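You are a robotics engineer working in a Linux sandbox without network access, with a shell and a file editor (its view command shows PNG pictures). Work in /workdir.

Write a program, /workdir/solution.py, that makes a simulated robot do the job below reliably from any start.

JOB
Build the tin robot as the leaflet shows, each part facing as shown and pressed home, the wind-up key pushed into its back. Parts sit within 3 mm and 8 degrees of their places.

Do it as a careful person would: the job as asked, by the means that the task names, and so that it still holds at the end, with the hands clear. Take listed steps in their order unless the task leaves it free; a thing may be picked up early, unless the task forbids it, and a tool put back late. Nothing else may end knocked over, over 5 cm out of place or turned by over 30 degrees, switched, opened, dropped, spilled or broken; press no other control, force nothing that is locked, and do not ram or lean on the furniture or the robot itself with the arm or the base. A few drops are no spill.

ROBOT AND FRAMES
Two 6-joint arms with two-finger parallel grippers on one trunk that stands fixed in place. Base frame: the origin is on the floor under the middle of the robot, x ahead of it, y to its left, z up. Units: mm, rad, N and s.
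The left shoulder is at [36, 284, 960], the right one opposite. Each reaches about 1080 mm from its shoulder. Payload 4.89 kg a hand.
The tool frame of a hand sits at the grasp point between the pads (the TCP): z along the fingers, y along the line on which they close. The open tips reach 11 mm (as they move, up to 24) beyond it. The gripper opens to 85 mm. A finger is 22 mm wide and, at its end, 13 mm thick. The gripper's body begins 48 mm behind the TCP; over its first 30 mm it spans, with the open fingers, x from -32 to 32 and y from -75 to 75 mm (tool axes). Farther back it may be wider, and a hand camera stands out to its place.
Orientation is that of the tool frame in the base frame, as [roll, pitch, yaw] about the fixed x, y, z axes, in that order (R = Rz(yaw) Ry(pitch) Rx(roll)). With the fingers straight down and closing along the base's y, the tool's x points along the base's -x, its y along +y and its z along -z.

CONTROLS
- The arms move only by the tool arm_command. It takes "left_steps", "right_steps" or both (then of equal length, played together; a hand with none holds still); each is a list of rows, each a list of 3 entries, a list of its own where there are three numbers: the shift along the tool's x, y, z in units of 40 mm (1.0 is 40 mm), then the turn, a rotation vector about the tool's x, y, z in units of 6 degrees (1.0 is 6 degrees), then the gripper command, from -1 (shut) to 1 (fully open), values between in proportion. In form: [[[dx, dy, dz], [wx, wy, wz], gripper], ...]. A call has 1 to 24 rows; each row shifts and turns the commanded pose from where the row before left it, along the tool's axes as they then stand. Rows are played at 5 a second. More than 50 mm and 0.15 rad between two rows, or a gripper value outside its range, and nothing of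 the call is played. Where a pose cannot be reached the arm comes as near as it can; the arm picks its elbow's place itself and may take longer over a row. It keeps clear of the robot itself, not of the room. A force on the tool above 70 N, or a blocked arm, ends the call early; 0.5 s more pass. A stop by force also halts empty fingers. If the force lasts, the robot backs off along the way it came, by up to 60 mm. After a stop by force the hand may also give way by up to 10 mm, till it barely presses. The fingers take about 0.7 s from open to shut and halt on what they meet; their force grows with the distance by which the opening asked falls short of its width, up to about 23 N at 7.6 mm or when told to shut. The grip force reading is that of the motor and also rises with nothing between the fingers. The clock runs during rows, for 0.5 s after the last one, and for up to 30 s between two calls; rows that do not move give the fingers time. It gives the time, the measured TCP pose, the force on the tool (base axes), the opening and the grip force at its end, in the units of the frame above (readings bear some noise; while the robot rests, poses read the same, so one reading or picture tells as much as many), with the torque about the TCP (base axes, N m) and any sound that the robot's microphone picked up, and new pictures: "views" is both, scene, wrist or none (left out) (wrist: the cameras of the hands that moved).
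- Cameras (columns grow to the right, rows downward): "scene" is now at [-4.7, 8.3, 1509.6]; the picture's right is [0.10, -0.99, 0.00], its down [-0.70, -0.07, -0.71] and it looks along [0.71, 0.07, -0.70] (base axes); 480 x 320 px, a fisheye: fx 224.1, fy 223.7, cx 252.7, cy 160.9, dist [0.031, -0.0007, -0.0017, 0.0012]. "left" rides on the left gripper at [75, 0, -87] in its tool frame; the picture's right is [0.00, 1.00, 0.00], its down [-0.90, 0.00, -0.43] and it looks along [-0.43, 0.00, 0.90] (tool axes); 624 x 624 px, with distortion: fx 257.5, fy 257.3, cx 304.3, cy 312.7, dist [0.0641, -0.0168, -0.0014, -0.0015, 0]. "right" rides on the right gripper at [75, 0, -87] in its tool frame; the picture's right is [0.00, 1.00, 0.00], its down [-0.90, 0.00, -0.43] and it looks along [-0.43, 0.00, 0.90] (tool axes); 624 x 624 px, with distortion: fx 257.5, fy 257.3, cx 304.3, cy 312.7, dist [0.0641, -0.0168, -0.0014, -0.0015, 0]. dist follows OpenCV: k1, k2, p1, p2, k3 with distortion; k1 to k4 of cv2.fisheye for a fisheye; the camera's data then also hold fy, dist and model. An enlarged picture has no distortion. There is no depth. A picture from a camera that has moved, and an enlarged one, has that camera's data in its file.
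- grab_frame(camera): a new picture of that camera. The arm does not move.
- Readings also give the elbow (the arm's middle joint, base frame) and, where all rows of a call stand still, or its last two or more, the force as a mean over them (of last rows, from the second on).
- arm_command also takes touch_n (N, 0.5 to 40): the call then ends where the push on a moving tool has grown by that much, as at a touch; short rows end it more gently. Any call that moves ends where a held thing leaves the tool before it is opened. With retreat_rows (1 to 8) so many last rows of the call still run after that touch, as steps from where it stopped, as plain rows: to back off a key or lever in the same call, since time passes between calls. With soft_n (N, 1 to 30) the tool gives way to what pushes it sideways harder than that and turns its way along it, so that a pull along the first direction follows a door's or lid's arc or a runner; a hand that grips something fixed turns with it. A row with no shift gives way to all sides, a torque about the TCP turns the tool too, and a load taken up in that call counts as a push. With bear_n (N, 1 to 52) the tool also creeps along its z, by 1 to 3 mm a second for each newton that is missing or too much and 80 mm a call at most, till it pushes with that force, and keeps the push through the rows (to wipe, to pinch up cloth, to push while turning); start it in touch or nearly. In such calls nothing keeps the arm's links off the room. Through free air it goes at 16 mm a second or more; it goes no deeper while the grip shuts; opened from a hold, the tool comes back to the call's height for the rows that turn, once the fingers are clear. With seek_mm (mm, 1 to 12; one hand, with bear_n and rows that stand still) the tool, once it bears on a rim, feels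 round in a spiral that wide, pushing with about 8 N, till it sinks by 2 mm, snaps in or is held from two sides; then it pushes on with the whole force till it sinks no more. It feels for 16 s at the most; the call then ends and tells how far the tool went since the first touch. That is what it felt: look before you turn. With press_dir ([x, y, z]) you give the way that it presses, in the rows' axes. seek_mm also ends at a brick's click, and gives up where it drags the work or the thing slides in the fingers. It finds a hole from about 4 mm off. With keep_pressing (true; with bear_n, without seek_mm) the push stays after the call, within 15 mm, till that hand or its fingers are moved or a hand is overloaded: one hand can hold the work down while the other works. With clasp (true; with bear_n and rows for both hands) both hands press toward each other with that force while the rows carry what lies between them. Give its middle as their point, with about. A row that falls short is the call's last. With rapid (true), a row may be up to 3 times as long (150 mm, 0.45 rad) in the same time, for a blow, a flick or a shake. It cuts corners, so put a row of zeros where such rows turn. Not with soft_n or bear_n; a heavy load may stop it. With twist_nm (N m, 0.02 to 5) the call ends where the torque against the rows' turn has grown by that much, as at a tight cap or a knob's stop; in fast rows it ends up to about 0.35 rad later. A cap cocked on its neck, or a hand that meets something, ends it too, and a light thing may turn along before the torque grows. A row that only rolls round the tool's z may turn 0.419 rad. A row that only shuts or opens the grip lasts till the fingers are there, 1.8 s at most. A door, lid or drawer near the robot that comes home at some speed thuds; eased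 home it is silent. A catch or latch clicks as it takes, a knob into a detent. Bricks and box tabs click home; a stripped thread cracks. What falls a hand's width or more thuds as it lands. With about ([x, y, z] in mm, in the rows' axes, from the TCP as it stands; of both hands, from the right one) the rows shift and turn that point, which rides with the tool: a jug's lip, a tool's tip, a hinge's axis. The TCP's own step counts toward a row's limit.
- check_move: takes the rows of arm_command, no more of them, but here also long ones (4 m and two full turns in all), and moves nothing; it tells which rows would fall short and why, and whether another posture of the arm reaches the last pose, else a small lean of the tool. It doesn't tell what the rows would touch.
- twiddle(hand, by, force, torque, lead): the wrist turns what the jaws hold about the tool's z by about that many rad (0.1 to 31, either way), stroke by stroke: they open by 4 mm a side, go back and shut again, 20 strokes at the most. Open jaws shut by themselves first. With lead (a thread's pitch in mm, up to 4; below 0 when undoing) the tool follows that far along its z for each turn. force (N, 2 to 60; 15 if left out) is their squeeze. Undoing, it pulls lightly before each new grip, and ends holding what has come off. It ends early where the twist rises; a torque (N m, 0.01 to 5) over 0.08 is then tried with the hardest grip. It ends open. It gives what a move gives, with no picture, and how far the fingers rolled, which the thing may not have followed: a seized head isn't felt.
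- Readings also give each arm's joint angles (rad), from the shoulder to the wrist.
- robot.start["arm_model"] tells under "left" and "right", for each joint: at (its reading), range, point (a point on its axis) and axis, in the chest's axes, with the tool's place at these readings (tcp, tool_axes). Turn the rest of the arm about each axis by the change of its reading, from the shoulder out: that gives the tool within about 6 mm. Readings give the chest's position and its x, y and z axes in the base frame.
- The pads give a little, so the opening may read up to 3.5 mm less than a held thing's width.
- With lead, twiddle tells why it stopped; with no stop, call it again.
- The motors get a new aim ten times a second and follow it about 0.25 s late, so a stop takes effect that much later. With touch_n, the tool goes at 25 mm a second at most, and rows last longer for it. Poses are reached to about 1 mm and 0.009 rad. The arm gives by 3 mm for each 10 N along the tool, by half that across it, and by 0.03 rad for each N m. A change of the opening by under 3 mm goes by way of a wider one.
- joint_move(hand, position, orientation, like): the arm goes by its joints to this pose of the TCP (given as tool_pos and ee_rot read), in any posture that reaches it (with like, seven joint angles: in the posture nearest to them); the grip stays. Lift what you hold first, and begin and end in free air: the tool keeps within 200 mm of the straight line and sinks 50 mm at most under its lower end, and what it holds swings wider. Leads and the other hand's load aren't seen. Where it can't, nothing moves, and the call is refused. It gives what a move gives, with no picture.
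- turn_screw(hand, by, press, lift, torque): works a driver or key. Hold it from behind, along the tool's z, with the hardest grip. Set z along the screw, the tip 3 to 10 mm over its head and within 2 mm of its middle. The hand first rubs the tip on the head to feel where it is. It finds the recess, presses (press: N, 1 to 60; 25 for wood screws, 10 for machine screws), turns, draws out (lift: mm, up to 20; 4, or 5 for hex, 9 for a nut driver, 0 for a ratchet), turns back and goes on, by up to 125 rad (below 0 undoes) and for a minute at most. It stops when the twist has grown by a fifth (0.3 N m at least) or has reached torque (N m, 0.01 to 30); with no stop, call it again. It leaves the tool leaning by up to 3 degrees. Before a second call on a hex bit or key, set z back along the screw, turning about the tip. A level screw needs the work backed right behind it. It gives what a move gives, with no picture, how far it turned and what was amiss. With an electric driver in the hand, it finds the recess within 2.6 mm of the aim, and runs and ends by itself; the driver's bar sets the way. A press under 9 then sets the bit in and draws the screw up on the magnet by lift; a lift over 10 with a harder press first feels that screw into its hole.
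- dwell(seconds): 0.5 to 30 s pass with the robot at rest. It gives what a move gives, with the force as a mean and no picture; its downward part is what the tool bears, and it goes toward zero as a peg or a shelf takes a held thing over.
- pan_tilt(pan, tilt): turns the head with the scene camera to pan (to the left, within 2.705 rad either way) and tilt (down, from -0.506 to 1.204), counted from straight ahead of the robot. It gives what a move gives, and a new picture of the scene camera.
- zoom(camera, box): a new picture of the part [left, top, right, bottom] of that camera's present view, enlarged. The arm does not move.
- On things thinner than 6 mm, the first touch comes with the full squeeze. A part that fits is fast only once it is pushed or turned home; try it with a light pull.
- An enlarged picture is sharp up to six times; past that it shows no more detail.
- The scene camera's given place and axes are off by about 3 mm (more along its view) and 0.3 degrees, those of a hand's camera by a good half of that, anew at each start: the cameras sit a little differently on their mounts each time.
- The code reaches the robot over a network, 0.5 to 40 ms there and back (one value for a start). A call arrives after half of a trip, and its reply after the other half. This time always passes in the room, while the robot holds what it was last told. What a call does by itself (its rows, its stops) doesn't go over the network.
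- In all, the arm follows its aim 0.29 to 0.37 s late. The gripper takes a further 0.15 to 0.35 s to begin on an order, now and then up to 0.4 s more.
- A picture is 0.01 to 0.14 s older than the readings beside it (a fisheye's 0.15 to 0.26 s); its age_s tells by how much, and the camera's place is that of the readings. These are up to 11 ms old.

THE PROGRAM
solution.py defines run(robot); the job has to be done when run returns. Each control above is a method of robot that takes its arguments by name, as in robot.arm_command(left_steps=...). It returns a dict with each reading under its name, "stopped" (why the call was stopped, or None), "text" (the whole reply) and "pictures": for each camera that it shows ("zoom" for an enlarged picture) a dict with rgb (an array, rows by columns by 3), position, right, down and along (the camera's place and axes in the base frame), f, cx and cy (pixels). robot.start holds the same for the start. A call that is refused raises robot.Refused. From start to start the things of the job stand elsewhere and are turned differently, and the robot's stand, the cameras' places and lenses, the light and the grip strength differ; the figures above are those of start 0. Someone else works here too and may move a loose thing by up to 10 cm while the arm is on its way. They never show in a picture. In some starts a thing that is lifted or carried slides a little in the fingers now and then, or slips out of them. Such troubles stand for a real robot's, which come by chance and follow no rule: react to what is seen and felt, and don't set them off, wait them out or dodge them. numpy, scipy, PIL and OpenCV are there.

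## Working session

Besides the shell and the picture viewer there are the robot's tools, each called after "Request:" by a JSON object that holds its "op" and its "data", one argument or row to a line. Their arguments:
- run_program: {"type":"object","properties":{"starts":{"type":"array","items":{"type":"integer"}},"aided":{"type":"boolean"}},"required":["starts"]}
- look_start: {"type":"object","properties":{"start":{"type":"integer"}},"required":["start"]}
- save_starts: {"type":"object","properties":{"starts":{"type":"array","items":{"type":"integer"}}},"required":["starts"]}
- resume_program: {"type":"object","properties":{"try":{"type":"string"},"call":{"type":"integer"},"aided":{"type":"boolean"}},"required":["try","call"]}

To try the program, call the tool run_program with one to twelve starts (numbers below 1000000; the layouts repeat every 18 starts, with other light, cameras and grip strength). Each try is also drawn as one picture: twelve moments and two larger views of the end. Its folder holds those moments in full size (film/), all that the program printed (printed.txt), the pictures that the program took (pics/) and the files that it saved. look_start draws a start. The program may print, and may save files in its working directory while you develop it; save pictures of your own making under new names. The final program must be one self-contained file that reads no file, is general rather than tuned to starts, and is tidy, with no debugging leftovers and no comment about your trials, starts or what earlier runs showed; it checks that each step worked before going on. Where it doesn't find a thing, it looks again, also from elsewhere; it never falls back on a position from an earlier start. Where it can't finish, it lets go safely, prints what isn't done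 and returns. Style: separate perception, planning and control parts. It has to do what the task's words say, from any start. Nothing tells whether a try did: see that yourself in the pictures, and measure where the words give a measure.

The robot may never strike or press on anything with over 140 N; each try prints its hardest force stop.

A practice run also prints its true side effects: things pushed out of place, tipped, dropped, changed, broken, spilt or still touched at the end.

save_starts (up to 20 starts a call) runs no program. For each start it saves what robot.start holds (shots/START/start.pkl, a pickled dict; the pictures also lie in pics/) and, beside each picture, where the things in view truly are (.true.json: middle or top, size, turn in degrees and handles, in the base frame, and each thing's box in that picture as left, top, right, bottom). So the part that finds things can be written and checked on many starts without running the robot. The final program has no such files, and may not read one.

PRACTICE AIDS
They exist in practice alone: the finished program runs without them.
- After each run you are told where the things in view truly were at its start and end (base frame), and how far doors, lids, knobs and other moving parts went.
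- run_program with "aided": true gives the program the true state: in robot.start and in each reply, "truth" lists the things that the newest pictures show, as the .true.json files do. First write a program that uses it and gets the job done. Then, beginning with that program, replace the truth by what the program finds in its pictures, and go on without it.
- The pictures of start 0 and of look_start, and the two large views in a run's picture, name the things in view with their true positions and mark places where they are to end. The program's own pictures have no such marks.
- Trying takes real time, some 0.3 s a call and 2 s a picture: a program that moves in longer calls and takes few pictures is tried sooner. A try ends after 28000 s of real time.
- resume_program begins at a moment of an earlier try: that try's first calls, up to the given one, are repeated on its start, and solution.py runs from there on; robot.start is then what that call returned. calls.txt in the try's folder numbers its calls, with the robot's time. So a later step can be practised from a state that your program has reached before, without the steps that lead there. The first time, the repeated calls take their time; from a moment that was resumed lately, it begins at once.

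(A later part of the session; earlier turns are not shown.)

```bash
cd /workdir; cat src/a_shapes.py
```

```text
"""Build the tin robot of the leaflet with two arms.

Sections: geometry and part shapes, perception, planning, control, and the job.
Lengths are in mm and angles in rad; poses are 4 x 4 matrices. In a part's own
frame z points up from its underside and its front faces -y.
"""
import collections
import contextlib
import functools
import heapq
import itertools
import re

import cv2
import numpy as np
from scipy.ndimage import maximum_filter, minimum_filter1d, uniform_filter, uniform_filter1d
from scipy.spatial import ConvexHull
from scipy.spatial.transform import Rotation

TABLE_Z = 740.0
HANDS = ('left', 'right')
OPEN = 85.0
inv = np.linalg.inv
norm = np.linalg.norm


# ----------------------------------------------------------------- geometry

def shift(x=0.0, y=0.0, z=0.0):
    pose = np.eye(4)
    pose[:3, 3] = x, y, z
    return pose


def turn(x=0.0, y=0.0, z=0.0):
    """The pose that turns by this rotation vector."""
    pose = np.eye(4)
    pose[:3, :3] = cv2.Rodrigues(np.array([x, y, z], float))[0]
    return pose


def apply(pose, points):
    return np.asarray(points, float) @ pose[:3, :3].T + pose[:3, 3]


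def rotvec(matrix):
    return Rotation.from_matrix(matrix[:3, :3]).as_rotvec()


def yaw_of(pose):
    return np.arctan2(pose[1, 0], pose[0, 0])


def wrap(angle, period=2 * np.pi):
    return (angle + period / 2) % period - period / 2


def on_table(x, y, yaw=0.0):
    return shift(x, y, TABLE_Z) @ turn(z=yaw)


def block(x, y, z, radius=0.0):
    """Corner points of a box whose edges may be rounded."""
    levels = 3 if radius >= 2 else 2
    ways = [d for d in itertools.product(range(levels), repeat=3) if max(d) == levels - 1]
    ways = np.array(ways if radius else [(1, 1, 1)], float)
    ways /= norm(ways, axis=1)[:, None]
    low, high = np.array([sorted(x), sorted(y), sorted(z)], float).T
    reach = (high - low) / 2 - radius + radius * ways
    return np.vstack([(low + high) / 2 + np.array(s) * reach for s in itertools.product((-1, 1), repeat=3)])


def lathe(profile, at=(0, 0, 0), axis='z', sides=24):
    """Points of a body of revolution with this (radius, height) profile."""
    angle = np.arange(sides) * 2 * np.pi / sides
    points = np.vstack([np.c_[r * np.cos(angle), r * np.sin(angle), np.full(sides, h)] for r, h in profile])
    return points[:, {'z': [0, 1, 2], 'y': [0, 2, 1], 'x': [2, 0, 1]}[axis]] + at


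def pin(radius, foot, top, x=0.0, y=0.0, chamfer=1.0):
    return lathe([(radius, foot), (radius, top - chamfer), (radius - chamfer, top)], (x, y, 0), sides=20)


def circle(radius, height, at=(0, 0, 0), axis='z', side=1):
    """A mark on a surface: its points and the way that the surface faces."""
    return lathe([(radius, height)], at, axis), side * np.eye(3)['xyz'.index(axis)]


def oblong(half_x, half_y, height, side):
    """A rectangular mark on a level surface."""
    corners = np.array([(1, 1, 1), (-1, 1, 1), (-1, -1, 1), (1, -1, 1)]) * (half_x, half_y, height)
    return corners, np.array([0, 0, side])


def scatter(faces, count):
    """Points spread evenly over triangles (each a colour, corners and a normal), with their normals and colours."""
    colours, corners, normals = (np.array(column) for column in zip(*faces))
    area = np.cumsum(norm(np.cross(corners[:, 1] - corners[:, 0], corners[:, 2] - corners[:, 0]), axis=1))
    face = np.searchsorted(area, (np.arange(count) + 0.5) * area[-1] / count)
    blend = np.random.default_rng(0).dirichlet((1, 1, 1), count)
    return np.einsum('nk,nkj->nj', blend, corners[face]), normals[face], colours[face]


def centroid(solids):
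    """The centre of volume of convex solids."""
    cones = np.vstack([np.insert(points[ConvexHull(points).simplices], 0, points.mean(0), axis=1) for points in solids])
    return np.average(cones.mean(1), axis=0, weights=np.abs(np.linalg.det(cones[:, 1:] - cones[:, :1])))


class Shape:
    """A union of coloured convex solids, with circles marked on them."""

    def __init__(self, solids, marks=()):
        self.solids = solids
        self.points = np.vstack([points for _, points in solids])
        self.low, self.high = self.points.min(0), self.points.max(0)
        self.middle = (self.low + self.high) / 2
        self.radius = norm(self.points - self.middle, axis=1).max()
        self.hulls, ends, normals, faces, colours = [], [], [], [], []
        for colour, points in solids:
            hull = ConvexHull(points)
            face, k = np.nonzero(hull.neighbors > np.arange(len(hull.neighbors))[:, None])
            pair = np.stack([hull.equations[face, :3], hull.equations[hull.neighbors[face, k], :3]], 1)
            bent = (pair[:, 0] * pair[:, 1]).sum(1) < 0.9999
            corners = np.c_[hull.simplices[face, (k + 1) % 3], hull.simplices[face, (k + 2) % 3]]
            ends.append(points[corners[bent]])
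            normals.append(pair[bent])
            colours += [colour] * bent.sum()
            centre = points.mean(0)
            planes = np.unique(hull.equations.round(4), axis=0)
            self.hulls.append((colour, centre, norm(points - centre, axis=1).max(), planes))
            faces += [(colour, points[s], e[:3]) for s, e in zip(hull.simplices, hull.equations)]
        for points, normal in marks:
            ends.append(np.stack([points, np.roll(points, 1, 0)], 1))
            normals.append(np.tile(normal, (len(points), 2, 1)))
        self.ends, self.normals = np.vstack(ends), np.vstack(normals)
        self.sharp = (self.normals[:, 0] * self.normals[:, 1]).sum(1) < 0.55
        self.sharp[len(colours):] = True
        self.edge_colour = np.array(colours + ['mark'] * (len(self.ends) - len(colours)))
        self.skin, self.skin_normal, self.skin_colour = scatter(faces, 900)
        self.cloud = scatter(faces, 16000)[0]
        self.centre = centroid([points for _, points in solids])
        self.wrapping = ConvexHull(self.points).equations

    def encloses(self, points):
        """Which points lie within the shape's convex hull."""
        return (points @ self.wrapping[:, :3].T + self.wrapping[:, 3]).max(1) < 0

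    def hides(self, points, eye, grow=-0.08, colours=None):
        """Which points this shape, grown by so much, hides from the eye; with colours, by a solid of their own."""
        ray = eye - points
        length = norm(ray, axis=1)
        ray = ray / length[:, None]
        hidden = np.zeros(len(points), bool)

        def passing(centre, radius):
            offset = centre - points
            along = (offset * ray).sum(1)
            return ((offset ** 2).sum(1) - along ** 2 < (radius + 2 * max(grow, 0)) ** 2) & (along > -radius)

        if not passing(self.middle, self.radius).any():
            return hidden
        for colour, centre, radius, planes in self.hulls:
            k = np.nonzero(~hidden & passing(centre, radius) & (colours is None or colours == colour))[0]
            if len(k):
                slope = ray[k] @ planes[:, :3].T
                slope[np.abs(slope) < 1e-9] = 1e-9
                cross = -(points[k] @ planes[:, :3].T + planes[:, 3] - grow) / slope
                enter = np.where(slope < 0, cross, 0).max(1).clip(0)
                hidden[k] = enter < np.minimum(np.where(slope > 0, cross, 1e9).min(1), length[k])
        return hidden

    def outline(self, eye, gap):
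        """Visible edge points so far apart, their directions, and how plain each edge should be."""
        facing = np.einsum('nkj,nj->nk', self.normals, eye - self.ends[:, 0]) > 0
        contour = facing[:, 0] != facing[:, 1]
        edge = np.nonzero(contour | (facing[:, 0] & self.sharp))[0]
        way = self.ends[edge, 1] - self.ends[edge, 0]
        length = norm(way, axis=1)
        total = np.cumsum(length)
        station = np.arange(gap / 2, total[-1], gap)
        k = np.searchsorted(total, station)
        direction = way[k] / length[k, None]
        points = self.ends[edge[k], 1] - direction * (total[k] - station)[:, None]
        seen = ~self.hides(points, eye)
        points, edge = points[seen], edge[k][seen]
        backed = self.hides(points, 2 * points - eye, colours=self.edge_colour[edge])
        weight = np.where(contour[edge] & ~backed, 1.0, np.where(self.sharp[edge], 0.35, 0.0))
        return points[weight > 0], direction[seen][weight > 0], weight[weight > 0]

    def surface(self, eye):
        """Visible surface points, their colours, and how squarely they face the eye."""
        ray = eye - self.skin
        facing = (ray * self.skin_normal).sum(1) / norm(ray, axis=1)
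        k = np.nonzero(facing > 0.2)[0]
        k = k[~self.hides(self.skin[k] + 0.1 * self.skin_normal[k], eye)]
        return self.skin[k], self.skin_colour[k], facing[k]


# -------------------------------------------------------------- part shapes

SIDES = (-1, 1)


def feet_shape():
    solids = []
    for s in SIDES:
        solids += [('red', block((s * 3.3, s * 40.6), (-37.5, 37.5), (0, 15.9), 2)),
                   ('steel', pin(3.95, 15.9, 82, s * 22, 6.2)),
                   ('steel', pin(3.9, 15.9, 22.9, s * 22, -25))]
    return Shape(solids)


def leg_shape():
    solids = [('steel', lathe([(15, 0), (15, 6), (13, 9.5)])),
              ('steel', lathe([(13, 44.5), (15, 48), (15, 53.5), (14.5, 54)]))]
    solids += [('steel', lathe([(13, z - 3.5), (15, z), (13, z + 3.5)])) for z in range(13, 42, 7)]
    return Shape(solids, [circle(5.1, 54), circle(5.1, 0, side=-1)])


def hip_shape():
    solids = [('black', block((-38.9, 38.9), (-26.9, 26.9), (0, 15.8), 1.9)),
              ('yellow', block((-11.1, 11.1), (-30.1, -26), (2, 14.5), 0.8))]
    for s in SIDES:
        solids += [('black', block((s * 20.8, s * 31.7), (-21.5, 21.5), (14, 24), 1.2)),
                   ('black', block((-23, 23), (s * 15, s * 21.5), (14, 24), 1.2))]
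    return Shape(solids, [oblong(21.3, 15.5, 24, 1), *(circle(4.5, 0, (s * 22, 0, 0), side=-1) for s in SIDES)])


def motor_shape():
    drum = [(x, s * y, z) for x in (-12.7, 12.7) for s in SIDES for y, z in ((5.2, 44), (3.1, 45.6), (0.1, 46.3))]
    solids = [('brass', block((-19.9, 19.9), (-13.9, 13.9), (0, 44))), ('black', np.array(drum))]
    return Shape(solids, [circle(3.55, s * 13.9, (0, 0, 30.2), 'y', s) for s in SIDES])


def chest_shape():
    solids = [('steel', block((-27.3, 27.3), (-31.5, -25), (10, 12)))]
    for s in SIDES:
        solids += [('green', block((-35, 35), (s * 25, s * 22.3), (0, 62))),
                   ('green', block((s * 35, s * 32.3), (-22.3, 22.3), (0, 62))),
                   ('steel', block((s * 24.6, s * 27.3), (-29, -25), (12, 35.5))),
                   ('steel', block((s * 20.8, s * 27.3), (-31.5, -29), (12, 35.5)))]
    return Shape(solids, [circle(r, 25.4, (0, 0, 30), 'y') for r in (7.1, 4.2)])


def panel_shape():
    solids = [('cream', block((-24, 24), (-3.1, 0), (0, 42))),
              ('cream', block((-20.1, 20.1), (-13.6, -1), (0, 42.1), 1.5))]
    solids += [('black', lathe([(7, -14.1), (7, -13)], (s * 9.5, 0, 30), 'y')) for s in SIDES]
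    solids += [(colour, lathe([(3.15, -14.6), (3.15, -13)], (x, 0, 11), 'y', 12))
               for x, colour in ((-11, 'red'), (0, 'yellow'), (11, 'green'))]
    return Shape(solids)


def key_shape():
    solids = [('brass', lathe([(8, 0), (8, 18)], (0, 0, 7), 'y', 6)),
              ('steel', lathe([(1.9, -34), (2.9, -33), (2.9, 0)], (0, 0, 7), 'y', 16))]
    solids += [('brass', lathe([(9.9, 5), (9.9, 9)], (s * 9.5, 25, 0))) for s in SIDES]
    return Shape(solids, [circle(4.45, 7 + 2 * up, (s * 9.5, 25, 0), side=up) for s in SIDES for up in SIDES])


def yoke_shape():
    arrow = [(x, y, z) for z in (29, 30.2) for x, y in ((0, -24), (-8.2, -16.7), (8.2, -16.7))]
    solids = [('black', block((-38.6, 38.6), (-24.9, 24.9), (22.3, 30), 0.8)),
              ('steel', block((-5.2, 5.2), (-5.2, 5.2), (28, 50.6), 1)),
              ('yellow', block((-11.1, 11.1), (-25.2, -24), (22.9, 29.6))),
              ('yellow', np.array(arrow))]
    for s in SIDES:
        solids += [('black', block((s * 36, s * 39), (-13.8, 13.8), (0, 23))),
                   ('black', block((s * 36, s * 64.1), (-13.8, 13.8), (0, 5), 0.5)),
                   ('steel', block((s * 48.6, s * 56.2), (-3.8, 3.8), (3, 15), 1))]
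    return Shape(solids)


def arm_shape():
    around = np.arange(8) * np.pi / 4
    reach = 11.1 + 2.75 * np.cos(around)
    claw = [np.c_[reach * np.sin(a), reach * np.cos(a) - 54.8, 8.1 + 2.75 * np.sin(around)]
            for a in np.linspace(-2.42, 2.42, 9)]
    solids = [('green', block((-10.9, 10.9), (-13.9, 13.9), (0, 24), 3.8)),
              ('steel', lathe([(7.8, -13.9), (7.8, -43.2)], (0, 0, 8.1), 'y', 16))]
    return Shape(solids + [('red', np.vstack(claw[k:k + 2])) for k in range(8)], [oblong(4.3, 4.3, 0, -1)])


def head_shape():
    solids = [('cream', block((-25.9, 25.9), (-19.8, 19.8), (0, 36), 3.7)), ('steel', pin(4, 36, 42.9))]
    for s in SIDES:
        solids += [('steel', pin(2.55, 36, 42.9, s * 18.6, 0, 0.8)),
                   ('red', lathe([(6.7, s * 25), (6.7, s * 26.7), (6, s * 27.4)], (0, 0, 18.1), 'x')),
                   ('black', lathe([(6.9, -19), (6.9, -20)], (s * 11, 0, 22.5), 'y')),
                   ('yellow', lathe([(3.6, -19), (3.6, -21)], (s * 11, 0, 22.5), 'y', 12))]
    return Shape(solids, [oblong(5.7, 5.7, 0, -1)])


def aerial_shape():
    return Shape([('blue', lathe([(6, 0), (6, 13), (2.7, 16.3)])),
                  ('steel', lathe([(1.3, 16.3), (1.3, 32)], sides=10)),
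                  ('blue', lathe([(1.5, 30.5), (3.55, 32.9), (3.55, 34.9), (1.5, 37.2)], sides=16))])


SHAPES = {
    'feet': feet_shape(), 'leg': leg_shape(), 'hip': hip_shape(), 'motor': motor_shape(),
    'chest': chest_shape(), 'panel': panel_shape(), 'key': key_shape(), 'yoke': yoke_shape(),
    'arm': arm_shape(), 'head': head_shape(), 'aerial': aerial_shape(),
    'lamp': Shape([('yellow', lathe([(8.95, 0), (8.95, 8.6), (7.65, 12), (3.4, 14.6)]))], [circle(4.4, 0, side=-1)]),
    'beacon': Shape([('orange', lathe([(9.9, 0), (9.9, 10.4), (8.25, 15.3), (4, 19.3)]))], [circle(4.4, 0, side=-1)]),
    'collar': Shape([('red', lathe([(14.05, 0), (14.05, 9)], sides=32))], [circle(8.4, 9), circle(8.4, 0, side=-1)]),
}
ROUND = ('lamp', 'leg', 'collar', 'beacon', 'aerial')
REVERSIBLE = ('leg', 'collar', 'key')


def laid(kind, pose):
    """A part turned as in this pose, and touching the plane z = 0 near the origin."""
    return shift(*-pose[:2, 3], -apply(pose, SHAPES[kind].points)[:, 2].min()) @ pose


@functools.lru_cache(maxsize=None)
def rests(kind, firm=False):
    """The poses in which a part can lie on the plane z = 0, or only those hard to upset; the most upright first."""
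    shape, found = SHAPES[kind], [np.eye(4)]
    rocking = lathe([(np.sin(angle), -np.cos(angle)) for angle in (0.18, 0.4)[:1 + firm]], sides=12)
    if kind in ROUND:
        rocking = rocking[3::6]
    for down in sorted(shape.wrapping, key=lambda plane: -plane[3] - plane[:3] @ shape.centre):
        heading = np.pi if kind in ROUND else np.arctan2(down[0], down[1])
        pose = turn(x=-np.arccos(np.clip(-down[2], -1, 1))) @ turn(z=heading)
        points = apply(pose, shape.points - shape.centre)
        stable = (points @ rocking.T).max(0).min() > -points[:, 2].min() - 0.03
        new = all(pose[2, :3] @ other[2, :3] < 0.95 for other in found)
        if stable and new and not (kind in REVERSIBLE and pose[2, 2] < -0.9):
            found.append(laid(kind, pose))
    return sorted(found, key=lambda pose: -pose[2, 2])


def fingertip(width):
    """How far the fingertips reach beyond the TCP at this opening."""
    return float(np.interp(width, (0, 10, 25, 40, 56, 71, 85), (24, 24.3, 23.7, 22.5, 19.9, 16, 10.7)))


def hand_blocks(width):
    """The hand as boxes (x, y and z ranges) in the tool frame."""
    tip, half = fingertip(width), width / 2
    blocks = [((-32, 32), (-75, 75), (-100, -48)), ((-39, 39), (-39, 39), (-290, -95)),
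              ((-58, 0), (-18, 18), (-124, -82)), ((30, 102), (-17, 17), (-128, -81))]
    for s in SIDES:
        blocks += [((-11, 11), (s * half, s * (half + 13)), (tip - 40, tip)),
                   ((-15, 15), (s * (half + 1), s * min(half + 33, 75)), (tip - 58, tip - 38)),
                   ((-19, 19), (s * 52, s * 76), (-50, -33)),
                   ((-19, 19), (s * min(half, 10), s * (half + 14)), (-50, tip - 45))]
    return blocks


class Thing:
    """A part of some kind at some pose; a trial copy knows the thing that it stands for."""

    front_known = False

    def __init__(self, kind, pose, origin=None):
        self.kind, self.pose, self.origin = kind, pose, origin or self

    @property
    def shape(self):
        return SHAPES[self.kind]

    @property
    def middle(self):
        return apply(self.pose, self.shape.middle)

    @property
    def upright(self):
        return self.pose[2, 2] > 0.95

    @property
    def resting(self):
        """Whether it would stay as it is on the table."""
        return any(rest[2, :3] @ self.pose[2, :3] > 0.99 for rest in rests(self.kind))

    @property
    def spins(self):
        """Whether it looks the same when turned about the vertical."""
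        return self.kind in ROUND and abs(self.pose[2, 2]) > 0.95
```

```bash
cd /workdir; cat src/b_fit.py; cat dev/t_key.py; cat dev/trace.py
```

```text
# --------------------------------------------------------------- perception

CAMERA_IN_TOOL = shift(75, 0, -87.5) @ turn(y=-0.4457) @ turn(z=np.pi / 2)


def mounted(error):
    """The pose by which a camera is off, from its shift, turn and focal error."""
    return shift(*error[:3]) @ turn(*error[3:6])


def orientation(normals):
    """Which of 8 orientations each edge has."""
    return np.round(np.arctan2(normals[:, 1], normals[:, 0]) * 8 / np.pi).astype(int) % 8


class View:
    """An enlarged (pinhole) picture with the camera that took it."""

    def __init__(self, picture, camera, error, hands=()):
        self.rgb, self.camera, self.hands = picture['rgb'], camera, hands
        self.centre = np.array([picture['cx'], picture['cy']], float)
        self.given = shift(*picture['position'])
        axes = np.array([picture['right'], picture['down'], picture['along']]).T
        self.given[:3, :3] = Rotation.from_matrix(axes).as_matrix()
        self.given_focal = picture['f']
        self.smooth = cv2.GaussianBlur(self.rgb.astype(np.float32) / 255, (0, 0), 0.8)
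        self.correct(error)

    def correct(self, error):
        self.error = error
        self.pose = self.given @ mounted(error)
        self.eye = self.pose[:3, 3]
        self.focal = self.given_focal * (1 + error[6])

    def local(self, points):
        return (points - self.eye) @ self.pose[:3, :3]

    def project(self, points):
        local = self.local(points)
        return local[..., :2] / local[..., 2:].clip(1) * self.focal + self.centre

    def scale(self, point):
        """Pixels per mm at this point."""
        return self.focal / max(self.local(point)[2], 1)

    def inside(self, pixels, margin=3):
        return ((pixels >= margin) & (pixels < len(self.rgb) - margin)).all(-1)

    def onto(self, pixels, height=TABLE_Z):
        """Where the rays of these pixels meet a level plane."""
        flat = (np.asarray(pixels, float) - self.centre) / self.focal
        rays = np.concatenate([flat, np.ones_like(flat[..., :1])], -1) @ self.pose[:3, :3].T
        return self.eye + rays * (height - self.eye[2]) / np.minimum(rays[..., 2:], -1e-3)

    def unhidden(self, points, blockers):
        """Which points are in the picture and hidden neither by the fingers nor by a blocker."""
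        seen = self.inside(self.project(points))
        covers = [(b.shape, b.pose, -0.08) for b in blockers]
        covers += [(finger_shape(round(width), name == self.camera), tool, 0.8) for name, tool, width in self.hands]
        for shape, pose, grow in covers:
            back = inv(pose)
            if seen.any():
                seen[seen] = ~shape.hides(apply(back, points[seen]), apply(back, self.eye), grow)
        return seen

    def edge_distance(self):
        """For each of 8 orientations, how far (px) each pixel lies from an edge of about that orientation."""
        slopes = np.stack([cv2.Sobel(self.smooth, cv2.CV_32F, *axis) for axis in ((1, 0), (0, 1))])
        size = np.hypot(*slopes)
        across, down = np.take_along_axis(slopes, size.argmax(2)[None, ..., None], 3)[..., 0]
        faint = 1000 * max(3.2 * np.median(size.max(2)), 0.07)
        edges = cv2.Canny((1000 * across).astype(np.int16), (1000 * down).astype(np.int16),
                          faint, 1.6 * faint, L2gradient=True)
        angle = np.arctan2(down, across)
        alike = [(edges > 0) & (np.abs(wrap(angle - k * np.pi / 8, np.pi)) < 0.4) for k in range(8)]
        return np.stack([cv2.distanceTransform((~mask).astype(np.uint8), cv2.DIST_L2, 3) for mask in alike])

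    def normals(self, points, direction):
        """The pixels of edge points, and the edges' normals in the picture."""
        pixels = self.project(points)
        tangent = self.project(points + 0.1 * direction) - pixels
        return pixels, np.c_[-tangent[:, 1], tangent[:, 0]] / (norm(tangent, axis=1)[:, None] + 1e-9)

    def edge_match(self, pixels, normals, tolerance):
        """From 0 to 1: how near these pixels lie to edges with these normals."""
        u, v = np.moveaxis((pixels + 0.5).clip(0, len(self.rgb) - 1).astype(int), -1, 0)
        return 1 / (1 + (self.edge_distance[orientation(normals), v, u] / max(tolerance, 1.0)) ** 4)

    def edge_profiles(self, pixels, normals, half):
        """Edge strength along each normal, from -half to half pixels."""
        steps = np.arange(-half - 1, half + 2)[:, None]
        sideways = np.c_[-normals[:, 1], normals[:, 0]]
        colour = 0
        for offset in (-2, 0, 2):
            line = ((pixels + offset * sideways)[:, None] + normals[:, None] * steps).astype(np.float32)
            colour = colour + cv2.remap(self.smooth, line, None, cv2.INTER_LINEAR, borderMode=cv2.BORDER_REPLICATE)
        return norm(colour[:, 2:] - colour[:, :-2], axis=2) / 3


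@functools.lru_cache(maxsize=None)
def finger_shape(width, own):
    """A hand as it hides things from its own camera or from another one."""
    blocks = hand_blocks(width)
    if own:
        blocks[:4] = [((-20, 20), (-24, 24), (-100, -48))]
    return Shape([('black', block(*b)) for b in blocks])


def visible_edges(things, view, blockers, gap):
    """Edge points of the things in the base frame, their directions and their weights."""
    found = [(np.zeros((0, 3)), np.zeros((0, 3)), np.zeros(0))]
    for thing in things:
        if not view.inside(view.project(thing.middle), -thing.shape.radius * view.scale(thing.middle)) or \
                view.local(thing.middle)[2] < thing.shape.radius:
            continue
        points, direction, weight = thing.shape.outline(apply(inv(thing.pose), view.eye), gap)
        points = apply(thing.pose, points)
        seen = view.unhidden(points, [t for t in {*things, *blockers} if t is not thing])
        weight = weight * np.where(points[:, 2] < TABLE_Z + 1, 0.3, 1.0)
        found.append((points[seen], direction[seen] @ thing.pose[:3, :3].T, weight[seen]))
    return [np.concatenate(column) for column in zip(*found)]


def edge_offsets(view, points, direction, reach):
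    """Pixels, normals, offsets (px) to the picture's edges within reach (px), and their strengths."""
    pixels, normals = view.normals(points, direction)
    half = int(3 * reach) + 2
    profile = view.edge_profiles(pixels, normals, half) ** 2
    peaks = (profile / (profile.max(1, keepdims=True) + 0.03 ** 2)) ** 2
    steps = np.arange(-half, half + 1)
    near = peaks * np.exp(-steps ** 2 / 2 / reach ** 2)
    offset = near @ steps / (near.sum(1) + 1e-9)
    peak = peaks * np.exp(-(steps - offset[:, None]) ** 2 / 2 / max(reach / 2, 1.2) ** 2)
    offset = peak @ steps / (peak.sum(1) + 1e-9)
    return pixels, normals, offset, near.sum(1) / (near.sum(1) + 0.3)


def edge_equations(view, points, direction, weight, reach_mm):
    """Edge offsets (mm), their weights, and their slopes by a point's shift and by the camera's error."""
    scale = view.scale(points.mean(0))
    reach = max(reach_mm * scale, 1.0)
    pixels, normals, offset, strength = edge_offsets(view, points, direction, reach)
    local = view.local(points)
    slope = np.c_[normals, -(normals * local[:, :2]).sum(1) / local[:, 2]] * view.focal / local[:, 2:] / scale
    by_camera = np.c_[-slope, -np.cross(local, slope), (normals * (pixels - view.centre)).sum(1) / scale]
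    weight = weight * strength / (1 + (offset / reach) ** 2)
    return offset / scale, weight, slope @ view.pose[:3, :3].T, by_camera


class Group:
    """Things that a fit moves as one, by about slack (shifts, then turns) along the axes of frame.

    After the fit, share is the part of their visible edges that the pictures confirm.
    """

    def __init__(self, things, slack, frame=None):
        self.things, self.slack = things, slack
        self.frame = shift(*things[0].pose[:3, 3]) if frame is None else frame
        self.share = self.length = 0.0


def seek(group, views, blockers=(), count=1500):
    """Move a group to the best match within 2.5 times its slack, by ever finer random trials."""
    blockers, frame, slack = {*blockers, *group.things}, group.frame, np.array(group.slack)
    gap = 1.5 if len(group.things) == 1 else 3.0
    edges = [(view, *visible_edges(group.things, view, blockers, gap)) for view in views]
    edges = [(view, points, view.normals(points, way)[1], weight)
             for view, points, way, weight in edges if len(points) > 5]
    if not edges:
        return
    lever = np.sqrt(np.mean([norm(e[1] - frame[:3, 3], axis=1).mean() ** 2 for e in edges])) + 5
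    random = np.random.default_rng(0)
    trials = np.vstack([np.zeros(6), random.normal(size=(2 * count, 6)).clip(-2.5, 2.5) * slack])
    for tolerance in (1.6, 0.9, 0.5, 0.35):
        turns = frame[:3, :3] @ Rotation.from_rotvec(trials[:, 3:]).as_matrix() @ frame[:3, :3].T
        origins = apply(frame, trials[:, :3])[:, None]
        score = sum(view.edge_match(view.project((points - frame[:3, 3]) @ turns.transpose(0, 2, 1) + origins),
                                    normals, tolerance * view.scale(points.mean(0))) @ weight
                    for view, points, normals, weight in edges) / sum(e[3].sum() for e in edges)
        best = trials[np.argsort(0.004 * np.square(trials / slack).sum(1) - score)[:count // 30]]
        spread = np.minimum(slack / 2, np.repeat((0.6 * tolerance, 0.6 * tolerance / lever), 3))
        trials = np.vstack([best, np.repeat(best, 29, 0) + random.normal(size=(29 * len(best), 6)) * spread])
    for thing in group.things:
        thing.pose = frame @ mounted(best[0]) @ inv(frame) @ thing.pose


def fit(groups, views, blockers=(), camera_slack=(1e-6,) * 7, reach=1.5, gap=1.0):
    """Move the groups, and correct the views' cameras, till the shapes lie on the pictures' edges."""
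    cameras = sorted({view.camera for view in views})
    blockers = {*blockers, *(thing for group in groups for thing in group.things)}
    stiffness = 1 / np.square(np.concatenate([g.slack for g in groups] + [camera_slack] * len(cameras)))
    own = np.arange(6 * len(groups)).reshape(-1, 6)
    lens = dict(zip(cameras, own.size + np.arange(7 * len(cameras)).reshape(-1, 7)))
    total = np.zeros(len(stiffness))
    for stage in (r for r in (4.0, 2.5, 1.5, 0.9, 0.5, 0.25) if r <= reach):
        edges = [(k, view, *visible_edges(g.things, view, blockers, gap))
                 for k, g in enumerate(groups) for view in views]
        moved = [np.eye(4)] * len(groups)
        for _ in range(3):
            matrix, pull, tally = np.diag(stiffness), -stiffness * total, np.zeros((len(groups), 2))
            for k, view, points, direction, weight in edges:
                if len(points) > 5:
                    points, frame = apply(moved[k], points), groups[k].frame
                    offset, used, slope, by_camera = edge_equations(view, points, direction, weight, stage)
                    by_turn = np.cross(points - frame[:3, 3], slope)
                    rows = np.c_[slope @ frame[:3, :3], by_turn @ frame[:3, :3], by_camera]
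                    index, weighted = np.r_[own[k], lens[view.camera]], rows.T * used * gap / (0.5 + stage) ** 2
                    matrix[np.ix_(index, index)] += weighted @ rows
                    pull[index] += weighted @ offset
                    tally[k] += used.sum() * gap, weight.sum() * gap
            step = np.linalg.solve(matrix, pull)
            total += step
            moved = [g.frame @ mounted(step[k]) @ inv(g.frame) @ m for g, k, m in zip(groups, own, moved)]
            for view in views:
                view.correct(view.error + step[lens[view.camera]])
        for group, move, (matched, length) in zip(groups, moved, tally):
            group.share, group.length = matched / max(length, 8.0), length
            for thing in group.things:
                thing.pose = move @ thing.pose
import sys; sys.path.insert(0,'/workdir/dev')
from ov import *
import re,glob
def keyfit(vs,stand,toy):
    best=None
    for roll in np.radians(np.arange(-60,61,10)):
        c=stand@STEPS[9].seat@shift(z=7)
        k=Thing('key',c@turn(x=-0.03)@turn(y=roll)@shift(z=-7))
        g=Group([k],(.7,.7,.7,.03,.1,.03),c); bl=[t for t in toy if t.kind!='key']
        seek(g,vs,bl,400); fit([g],vs,bl,reach=.9)
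        if g.length>40 and (best is None or g.share>best[0]): best=(g.share,g.length,np.degrees(rotvec(inv(c)@k.pose)))
    return best
for run in sys.argv[1:]:
    print(run); L=open(run+'/trace.txt').read().split('\n'); on=False; cnt=9
    for l in L:
        m=re.search(r'== state (\d+) (\w+)',l)
        if m: cnt=int(m[1]); name=m[2]
        m=re.search(r'fit shortfalls \[([\d, ]+)\] toy',l)
        if m and cnt>=9 and 'name' in globals() and '== state' not in l and (name in('key','yoke','arm','collar','head','beacon','aerial')):
            ns=[int(x) for x in m[1].split(',')]; V=[loadview(run,n) for n in ns]; a=V[0][2][0]
            idx=len(STEPS)-1 if len(ns)>1 and name=='aerial' else cnt
            stand=a.pose@inv(STEPS[idx].seat); stand=on_table(*stand[:2,3],yaw_of(stand)); toy=toy_at(stand,cnt+1); vs=[v[1] for v in V]
            g=Group(toy,(1,1,.2,.002,.002,.04),stand); seek(g,vs,[],400); fit([g],vs,[],reach=.9,gap=1.5)
            b=keyfit(vs,toy[0].pose,toy)
            if b: print('  ',name,ns,f'{b[0]:.2f}/{b[1]:.0f}',b[2].round(1))


# ---- development harness (not part of the final program)
import pickle, time, traceback, os, copy
np.set_printoptions(precision=1, suppress=True, linewidth=200)
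RESUME = None
STOP_AFTER = None
_B = [None]; _N = [0]; _PIC = [0]; _TAG = ['']
_out = open('trace.txt', 'w')
def say(*a):
    b = _B[0]
    print(f"[{b.body.state['time']:.0f} c{_N[0]}]" if b else '', *a, file=_out, flush=True)
def P(p): return f'{p[:3,3]} r{np.degrees(rotvec(p))}'
class Counting:
    def __init__(s, r): s._r = r; s.start = r.start; s.Refused = r.Refused
    def __getattr__(s, n):
        f = getattr(s._r, n)
        def g(**k):
            _N[0] += 1; rep = f(**k)
            if n != 'zoom':
                extra = [l[:50] for l in rep['text'].split('\n') if not any(x in l for x in ('_tool_pos', '_ee_rot', '_ft_force', '_torque', '_grip_width', '_grasp_force', 'joint angles', '_elbow', 'chest ', 'head pan', 'time:', 'mean force', 'joints allow', 'stops so far'))]
                if extra or rep['stopped'] or 'bear_n' in k:
                    h = 'left' if 'left_steps' in k else 'right'
                    say('   >', h[0], {a: b for a, b in k.items() if 'steps' not in a}, np.array(rep[h + '_ft_force']), 'w', rep[h + '_grip_width'], 'z', rep[h + '_tool_pos'][2], ' | '.join(extra), '' if not rep['stopped'] or rep['stopped'][:20] in rep['text'] else rep['stopped'])
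            return rep
        return g
_look = Hand.look
def look(self, point, radius):
    v = _look(self, point, radius); v.n = _PIC[0]; _PIC[0] += 1
    d = norm((self.tool @ CAMERA_IN_TOOL)[:3, 3] - v.given[:3, 3])
    if d > 1.6: say('   moving picture', v.n, round(d, 2))
    dump(v, []); return v
Hand.look = look
def dump(v, things):
    os.makedirs('v', exist_ok=True)
    pickle.dump((_TAG[0], dict(rgb=cv2.imencode('.jpg', v.rgb, [1, 97, cv2.IMWRITE_JPEG_SAMPLING_FACTOR, cv2.IMWRITE_JPEG_SAMPLING_FACTOR_444])[1], given=v.given, gf=v.given_focal, c=v.centre, hands=v.hands, camera=v.camera, error=v.error), [(t.kind, t.pose) for t in things]), open(f'v/{v.n}.pkl', 'wb'))
_seek = seek
def seek(group, views, *a, **k):
    if not hasattr(group, 'p0'): group.p0 = group.things[0].pose
    return _seek(group, views, *a, **k)
_fit = fit
def fit(groups, views, *a, **k):
    for g in groups:
        if not hasattr(g, 'p0'): g.p0 = g.things[0].pose
    _fit(groups, views, *a, **k)
    if len(groups) > 3:
        say('  calib', {v.camera: f'{v.error[:3]} {np.degrees(v.error[3:6]).round(2).tolist()} {1000*v.error[6]:.1f}' for v in views}, 'shares', ' '.join(f'{g.things[0].kind[:3]}{g.share*100:.0f}' for g in groups))
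    else:
        say('  fit', _TAG[0], [v.n for v in views], ' | '.join(f'{g.things[-1].kind if len(g.things)==1 else "toy"} {g.share:.2f}/{g.length:.0f} {P(inv(g.frame) @ g.things[0].pose @ inv(g.p0) @ g.frame)}' for g in groups))
    for v in views: dump(v, [t for g in groups for t in g.things])
def wrapm(name, before=None, after=None):
    f = getattr(Builder, name)
    def g(self, *a, **k):
        old = _TAG[0]; _TAG[0] = name
        if before: before(self, *a, **k)
        try: r = f(self, *a, **k)
        except Trouble as e:
            if not getattr(e, 'said', 0): say('TROUBLE in', name, e); e.said = 1
            raise
        finally: _TAG[0] = old
        if after: after(self, r, *a, **k)
        return r
    setattr(Builder, name, g)
def save(self, name):
    st = dict(world=self.world, hands={n: {k: v for k, v in h.__dict__.items() if k != 'body'} for n, h in self.hands.items()}, extra={k: v for k, v in self.__dict__.items() if k not in ('body', 'hands', 'world') and k[0] != '_'}, n=_N[0])
    class Pk(pickle.Pickler):
        def reducer_override(s, o):
            if type(o).__name__ in ('World', 'Room', 'Thing', 'Boxes'): return _blank, (type(o).__name__,), o.__dict__
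            if type(o).__name__ in ('Grasp', 'Step'): return _tuple, (type(o).__name__, tuple(o))
            return NotImplemented
        def persistent_id(s, o): return o.__name__ if o is _blank or o is _tuple else None
    Pk(open(f's{_N[0]}.pkl', 'wb')).dump(st); say('== state', name, f'call {_N[0]} cpu {time.process_time():.0f}')
def _blank(n): return globals()[n].__new__(globals()[n])
def _tuple(n, t): return globals()[n](*t)
def load(self, path):
    class Up(pickle.Unpickler):
        def persistent_load(s, n): return globals()[n]
    st = Up(open(path, 'rb')).load(); self.world = st['world']; self.__dict__.update(st['extra']); _N[0] = st['n']
    for n, d in st['hands'].items(): self.hands[n].__dict__.update(d)
class Stop(BaseException): pass
def at_step(self):
    save(self, f'{len(self.world.toy)} {PARTS[len(self.world.toy)]}')
    if STOP_AFTER is not None and len(self.world.toy) > STOP_AFTER: raise Stop
def lst(T): return '; '.join(f'{t.kind} {t.middle[0]:.1f},{t.middle[1]:.1f},{np.degrees(yaw_of(t.pose)):.0f}' + ('' if t.upright else f' up{t.pose[2,:3]}') for t in T)
def pre_look(s):
    if s.world: save(s, 'look_around')
    s._known = {id(t) for t in s.world.loose} if s.world else set(); s._keep = list(s.world.loose) if s.world else []
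def surveyed(s, r):
    say('found', lst([t for t in s.world.loose if id(t) not in s._known]), 'MISSING' * bool(s.world.missing), *s.world.missing.elements()); s._keep = []
wrapm('lay_foundation', lambda s: save(s, 'foundation'))
wrapm('do_step', at_step)
wrapm('take', None, lambda s, h, t, g: say('  took', lst([t]), h.name, f'w {h.width} ({g.width:.1f}) tilt {np.degrees(np.arccos(min(1,-h.tool[2,2]))):.0f}', P(h.hold @ g.grip)))
wrapm('insert', None, lambda s, r, h, st: say(f'  insert {r}', P(inv(s.world.toy[0].pose @ st.seat) @ h.tool @ h.hold)))
wrapm('shortfalls', None, lambda s, r, *a: say('  short', [x if x is None else round(float(x), 1) for x in r]))
wrapm('nudge', lambda s, t: say('  NUDGE', lst([t])))
wrapm('push', lambda s, st, f: say('  PUSH', st.kind, f))
wrapm('put_down', lambda s, h, p, **k: say('  put', lst([Thing(h.load.kind, p)]), f'tilt {np.degrees(np.arccos(min(1,-(p@inv(h.hold))[2,2]))):.0f}'))
for _n in ('line_up', 'go', 'tell_front', 'set_free', 'inspect', 'search', 'review', 'work', 'circle'): wrapm(_n)
wrapm('look_around', pre_look, surveyed)
_fingers = Hand.fingers
def fingers(self, width):
    _fingers(self, width)
    if _TAG[0] == 'take' and width < 1: say('   shut', self.width)
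Hand.fingers = fingers
_find = find_parts
def find_parts(views, wanted, allowed, known=(), toppled=False):
    wanted = list(wanted); r = _find(views, wanted, allowed, known, toppled)
    if wanted and toppled:
        say('  find', wanted, [getattr(v, 'n', 0) for v in views], [(lst([t]), round(x, 2)) for t, x in r.items()])
        for v in views: dump(v, list(r))
    return r
_ident = identify
def identify(views, kinds, allowed, known):
    t0 = time.process_time(); t, s = _ident(views, kinds, allowed, known)
    say('  ident', kinds, [v.n for v in views], lst([t]) if t else None, round(float(s), 2), f'{time.process_time()-t0:.0f}s')
    for v in views: dump(v, [t] if t else [])
    return t, s
_badge = badge_evidence
def badge_evidence(t, v, b):
    r = _badge(t, v, b)
    if r: say('  badge', lst([t]), v.n, round(float(r), 2)); dump(v, [t])
    return r
TIME_CAP = 2200
_check = Hand.check_load
def check_load(self):
    if self.body.state['time'] > TIME_CAP and not _STOPPED: _STOPPED.append(1); raise Stop
    if self.load and self.width < self.grasp.width - 5: say('  SLIP', self.load.kind, 'w', self.width, self.tool[:3, 3])
    _check(self)
_STOPPED = []
Hand.check_load = check_load
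_run = run
def run(robot):
    global RESUME
    if robot.start.get('time', 1) < 0.5: RESUME = None
    if RESUME: robot.start['pictures'] = {h: None for h in HANDS}
    init = Builder.__init__
    def init2(self, r):
        init(self, r)
        if RESUME:
            load(self, RESUME)
            if 'left_tool_pos' not in self.body.state: self.body.state = r.dwell(seconds=0.5)
        _B[0] = self
    Builder.__init__ = init2
    try: _run(Counting(robot))
    except Stop: pass
    except Exception: say(traceback.format_exc()); print(traceback.format_exc()[-600:])
    b = _B[0]; save(b, 'end')
    if b.world and b.world.toy: say('toy', P(b.world.toy[0].pose))
    print('parts', len(b.world.toy), 'time', b.body.state['time'], 'calls', _N[0], 'cpu', round(time.process_time()))
```

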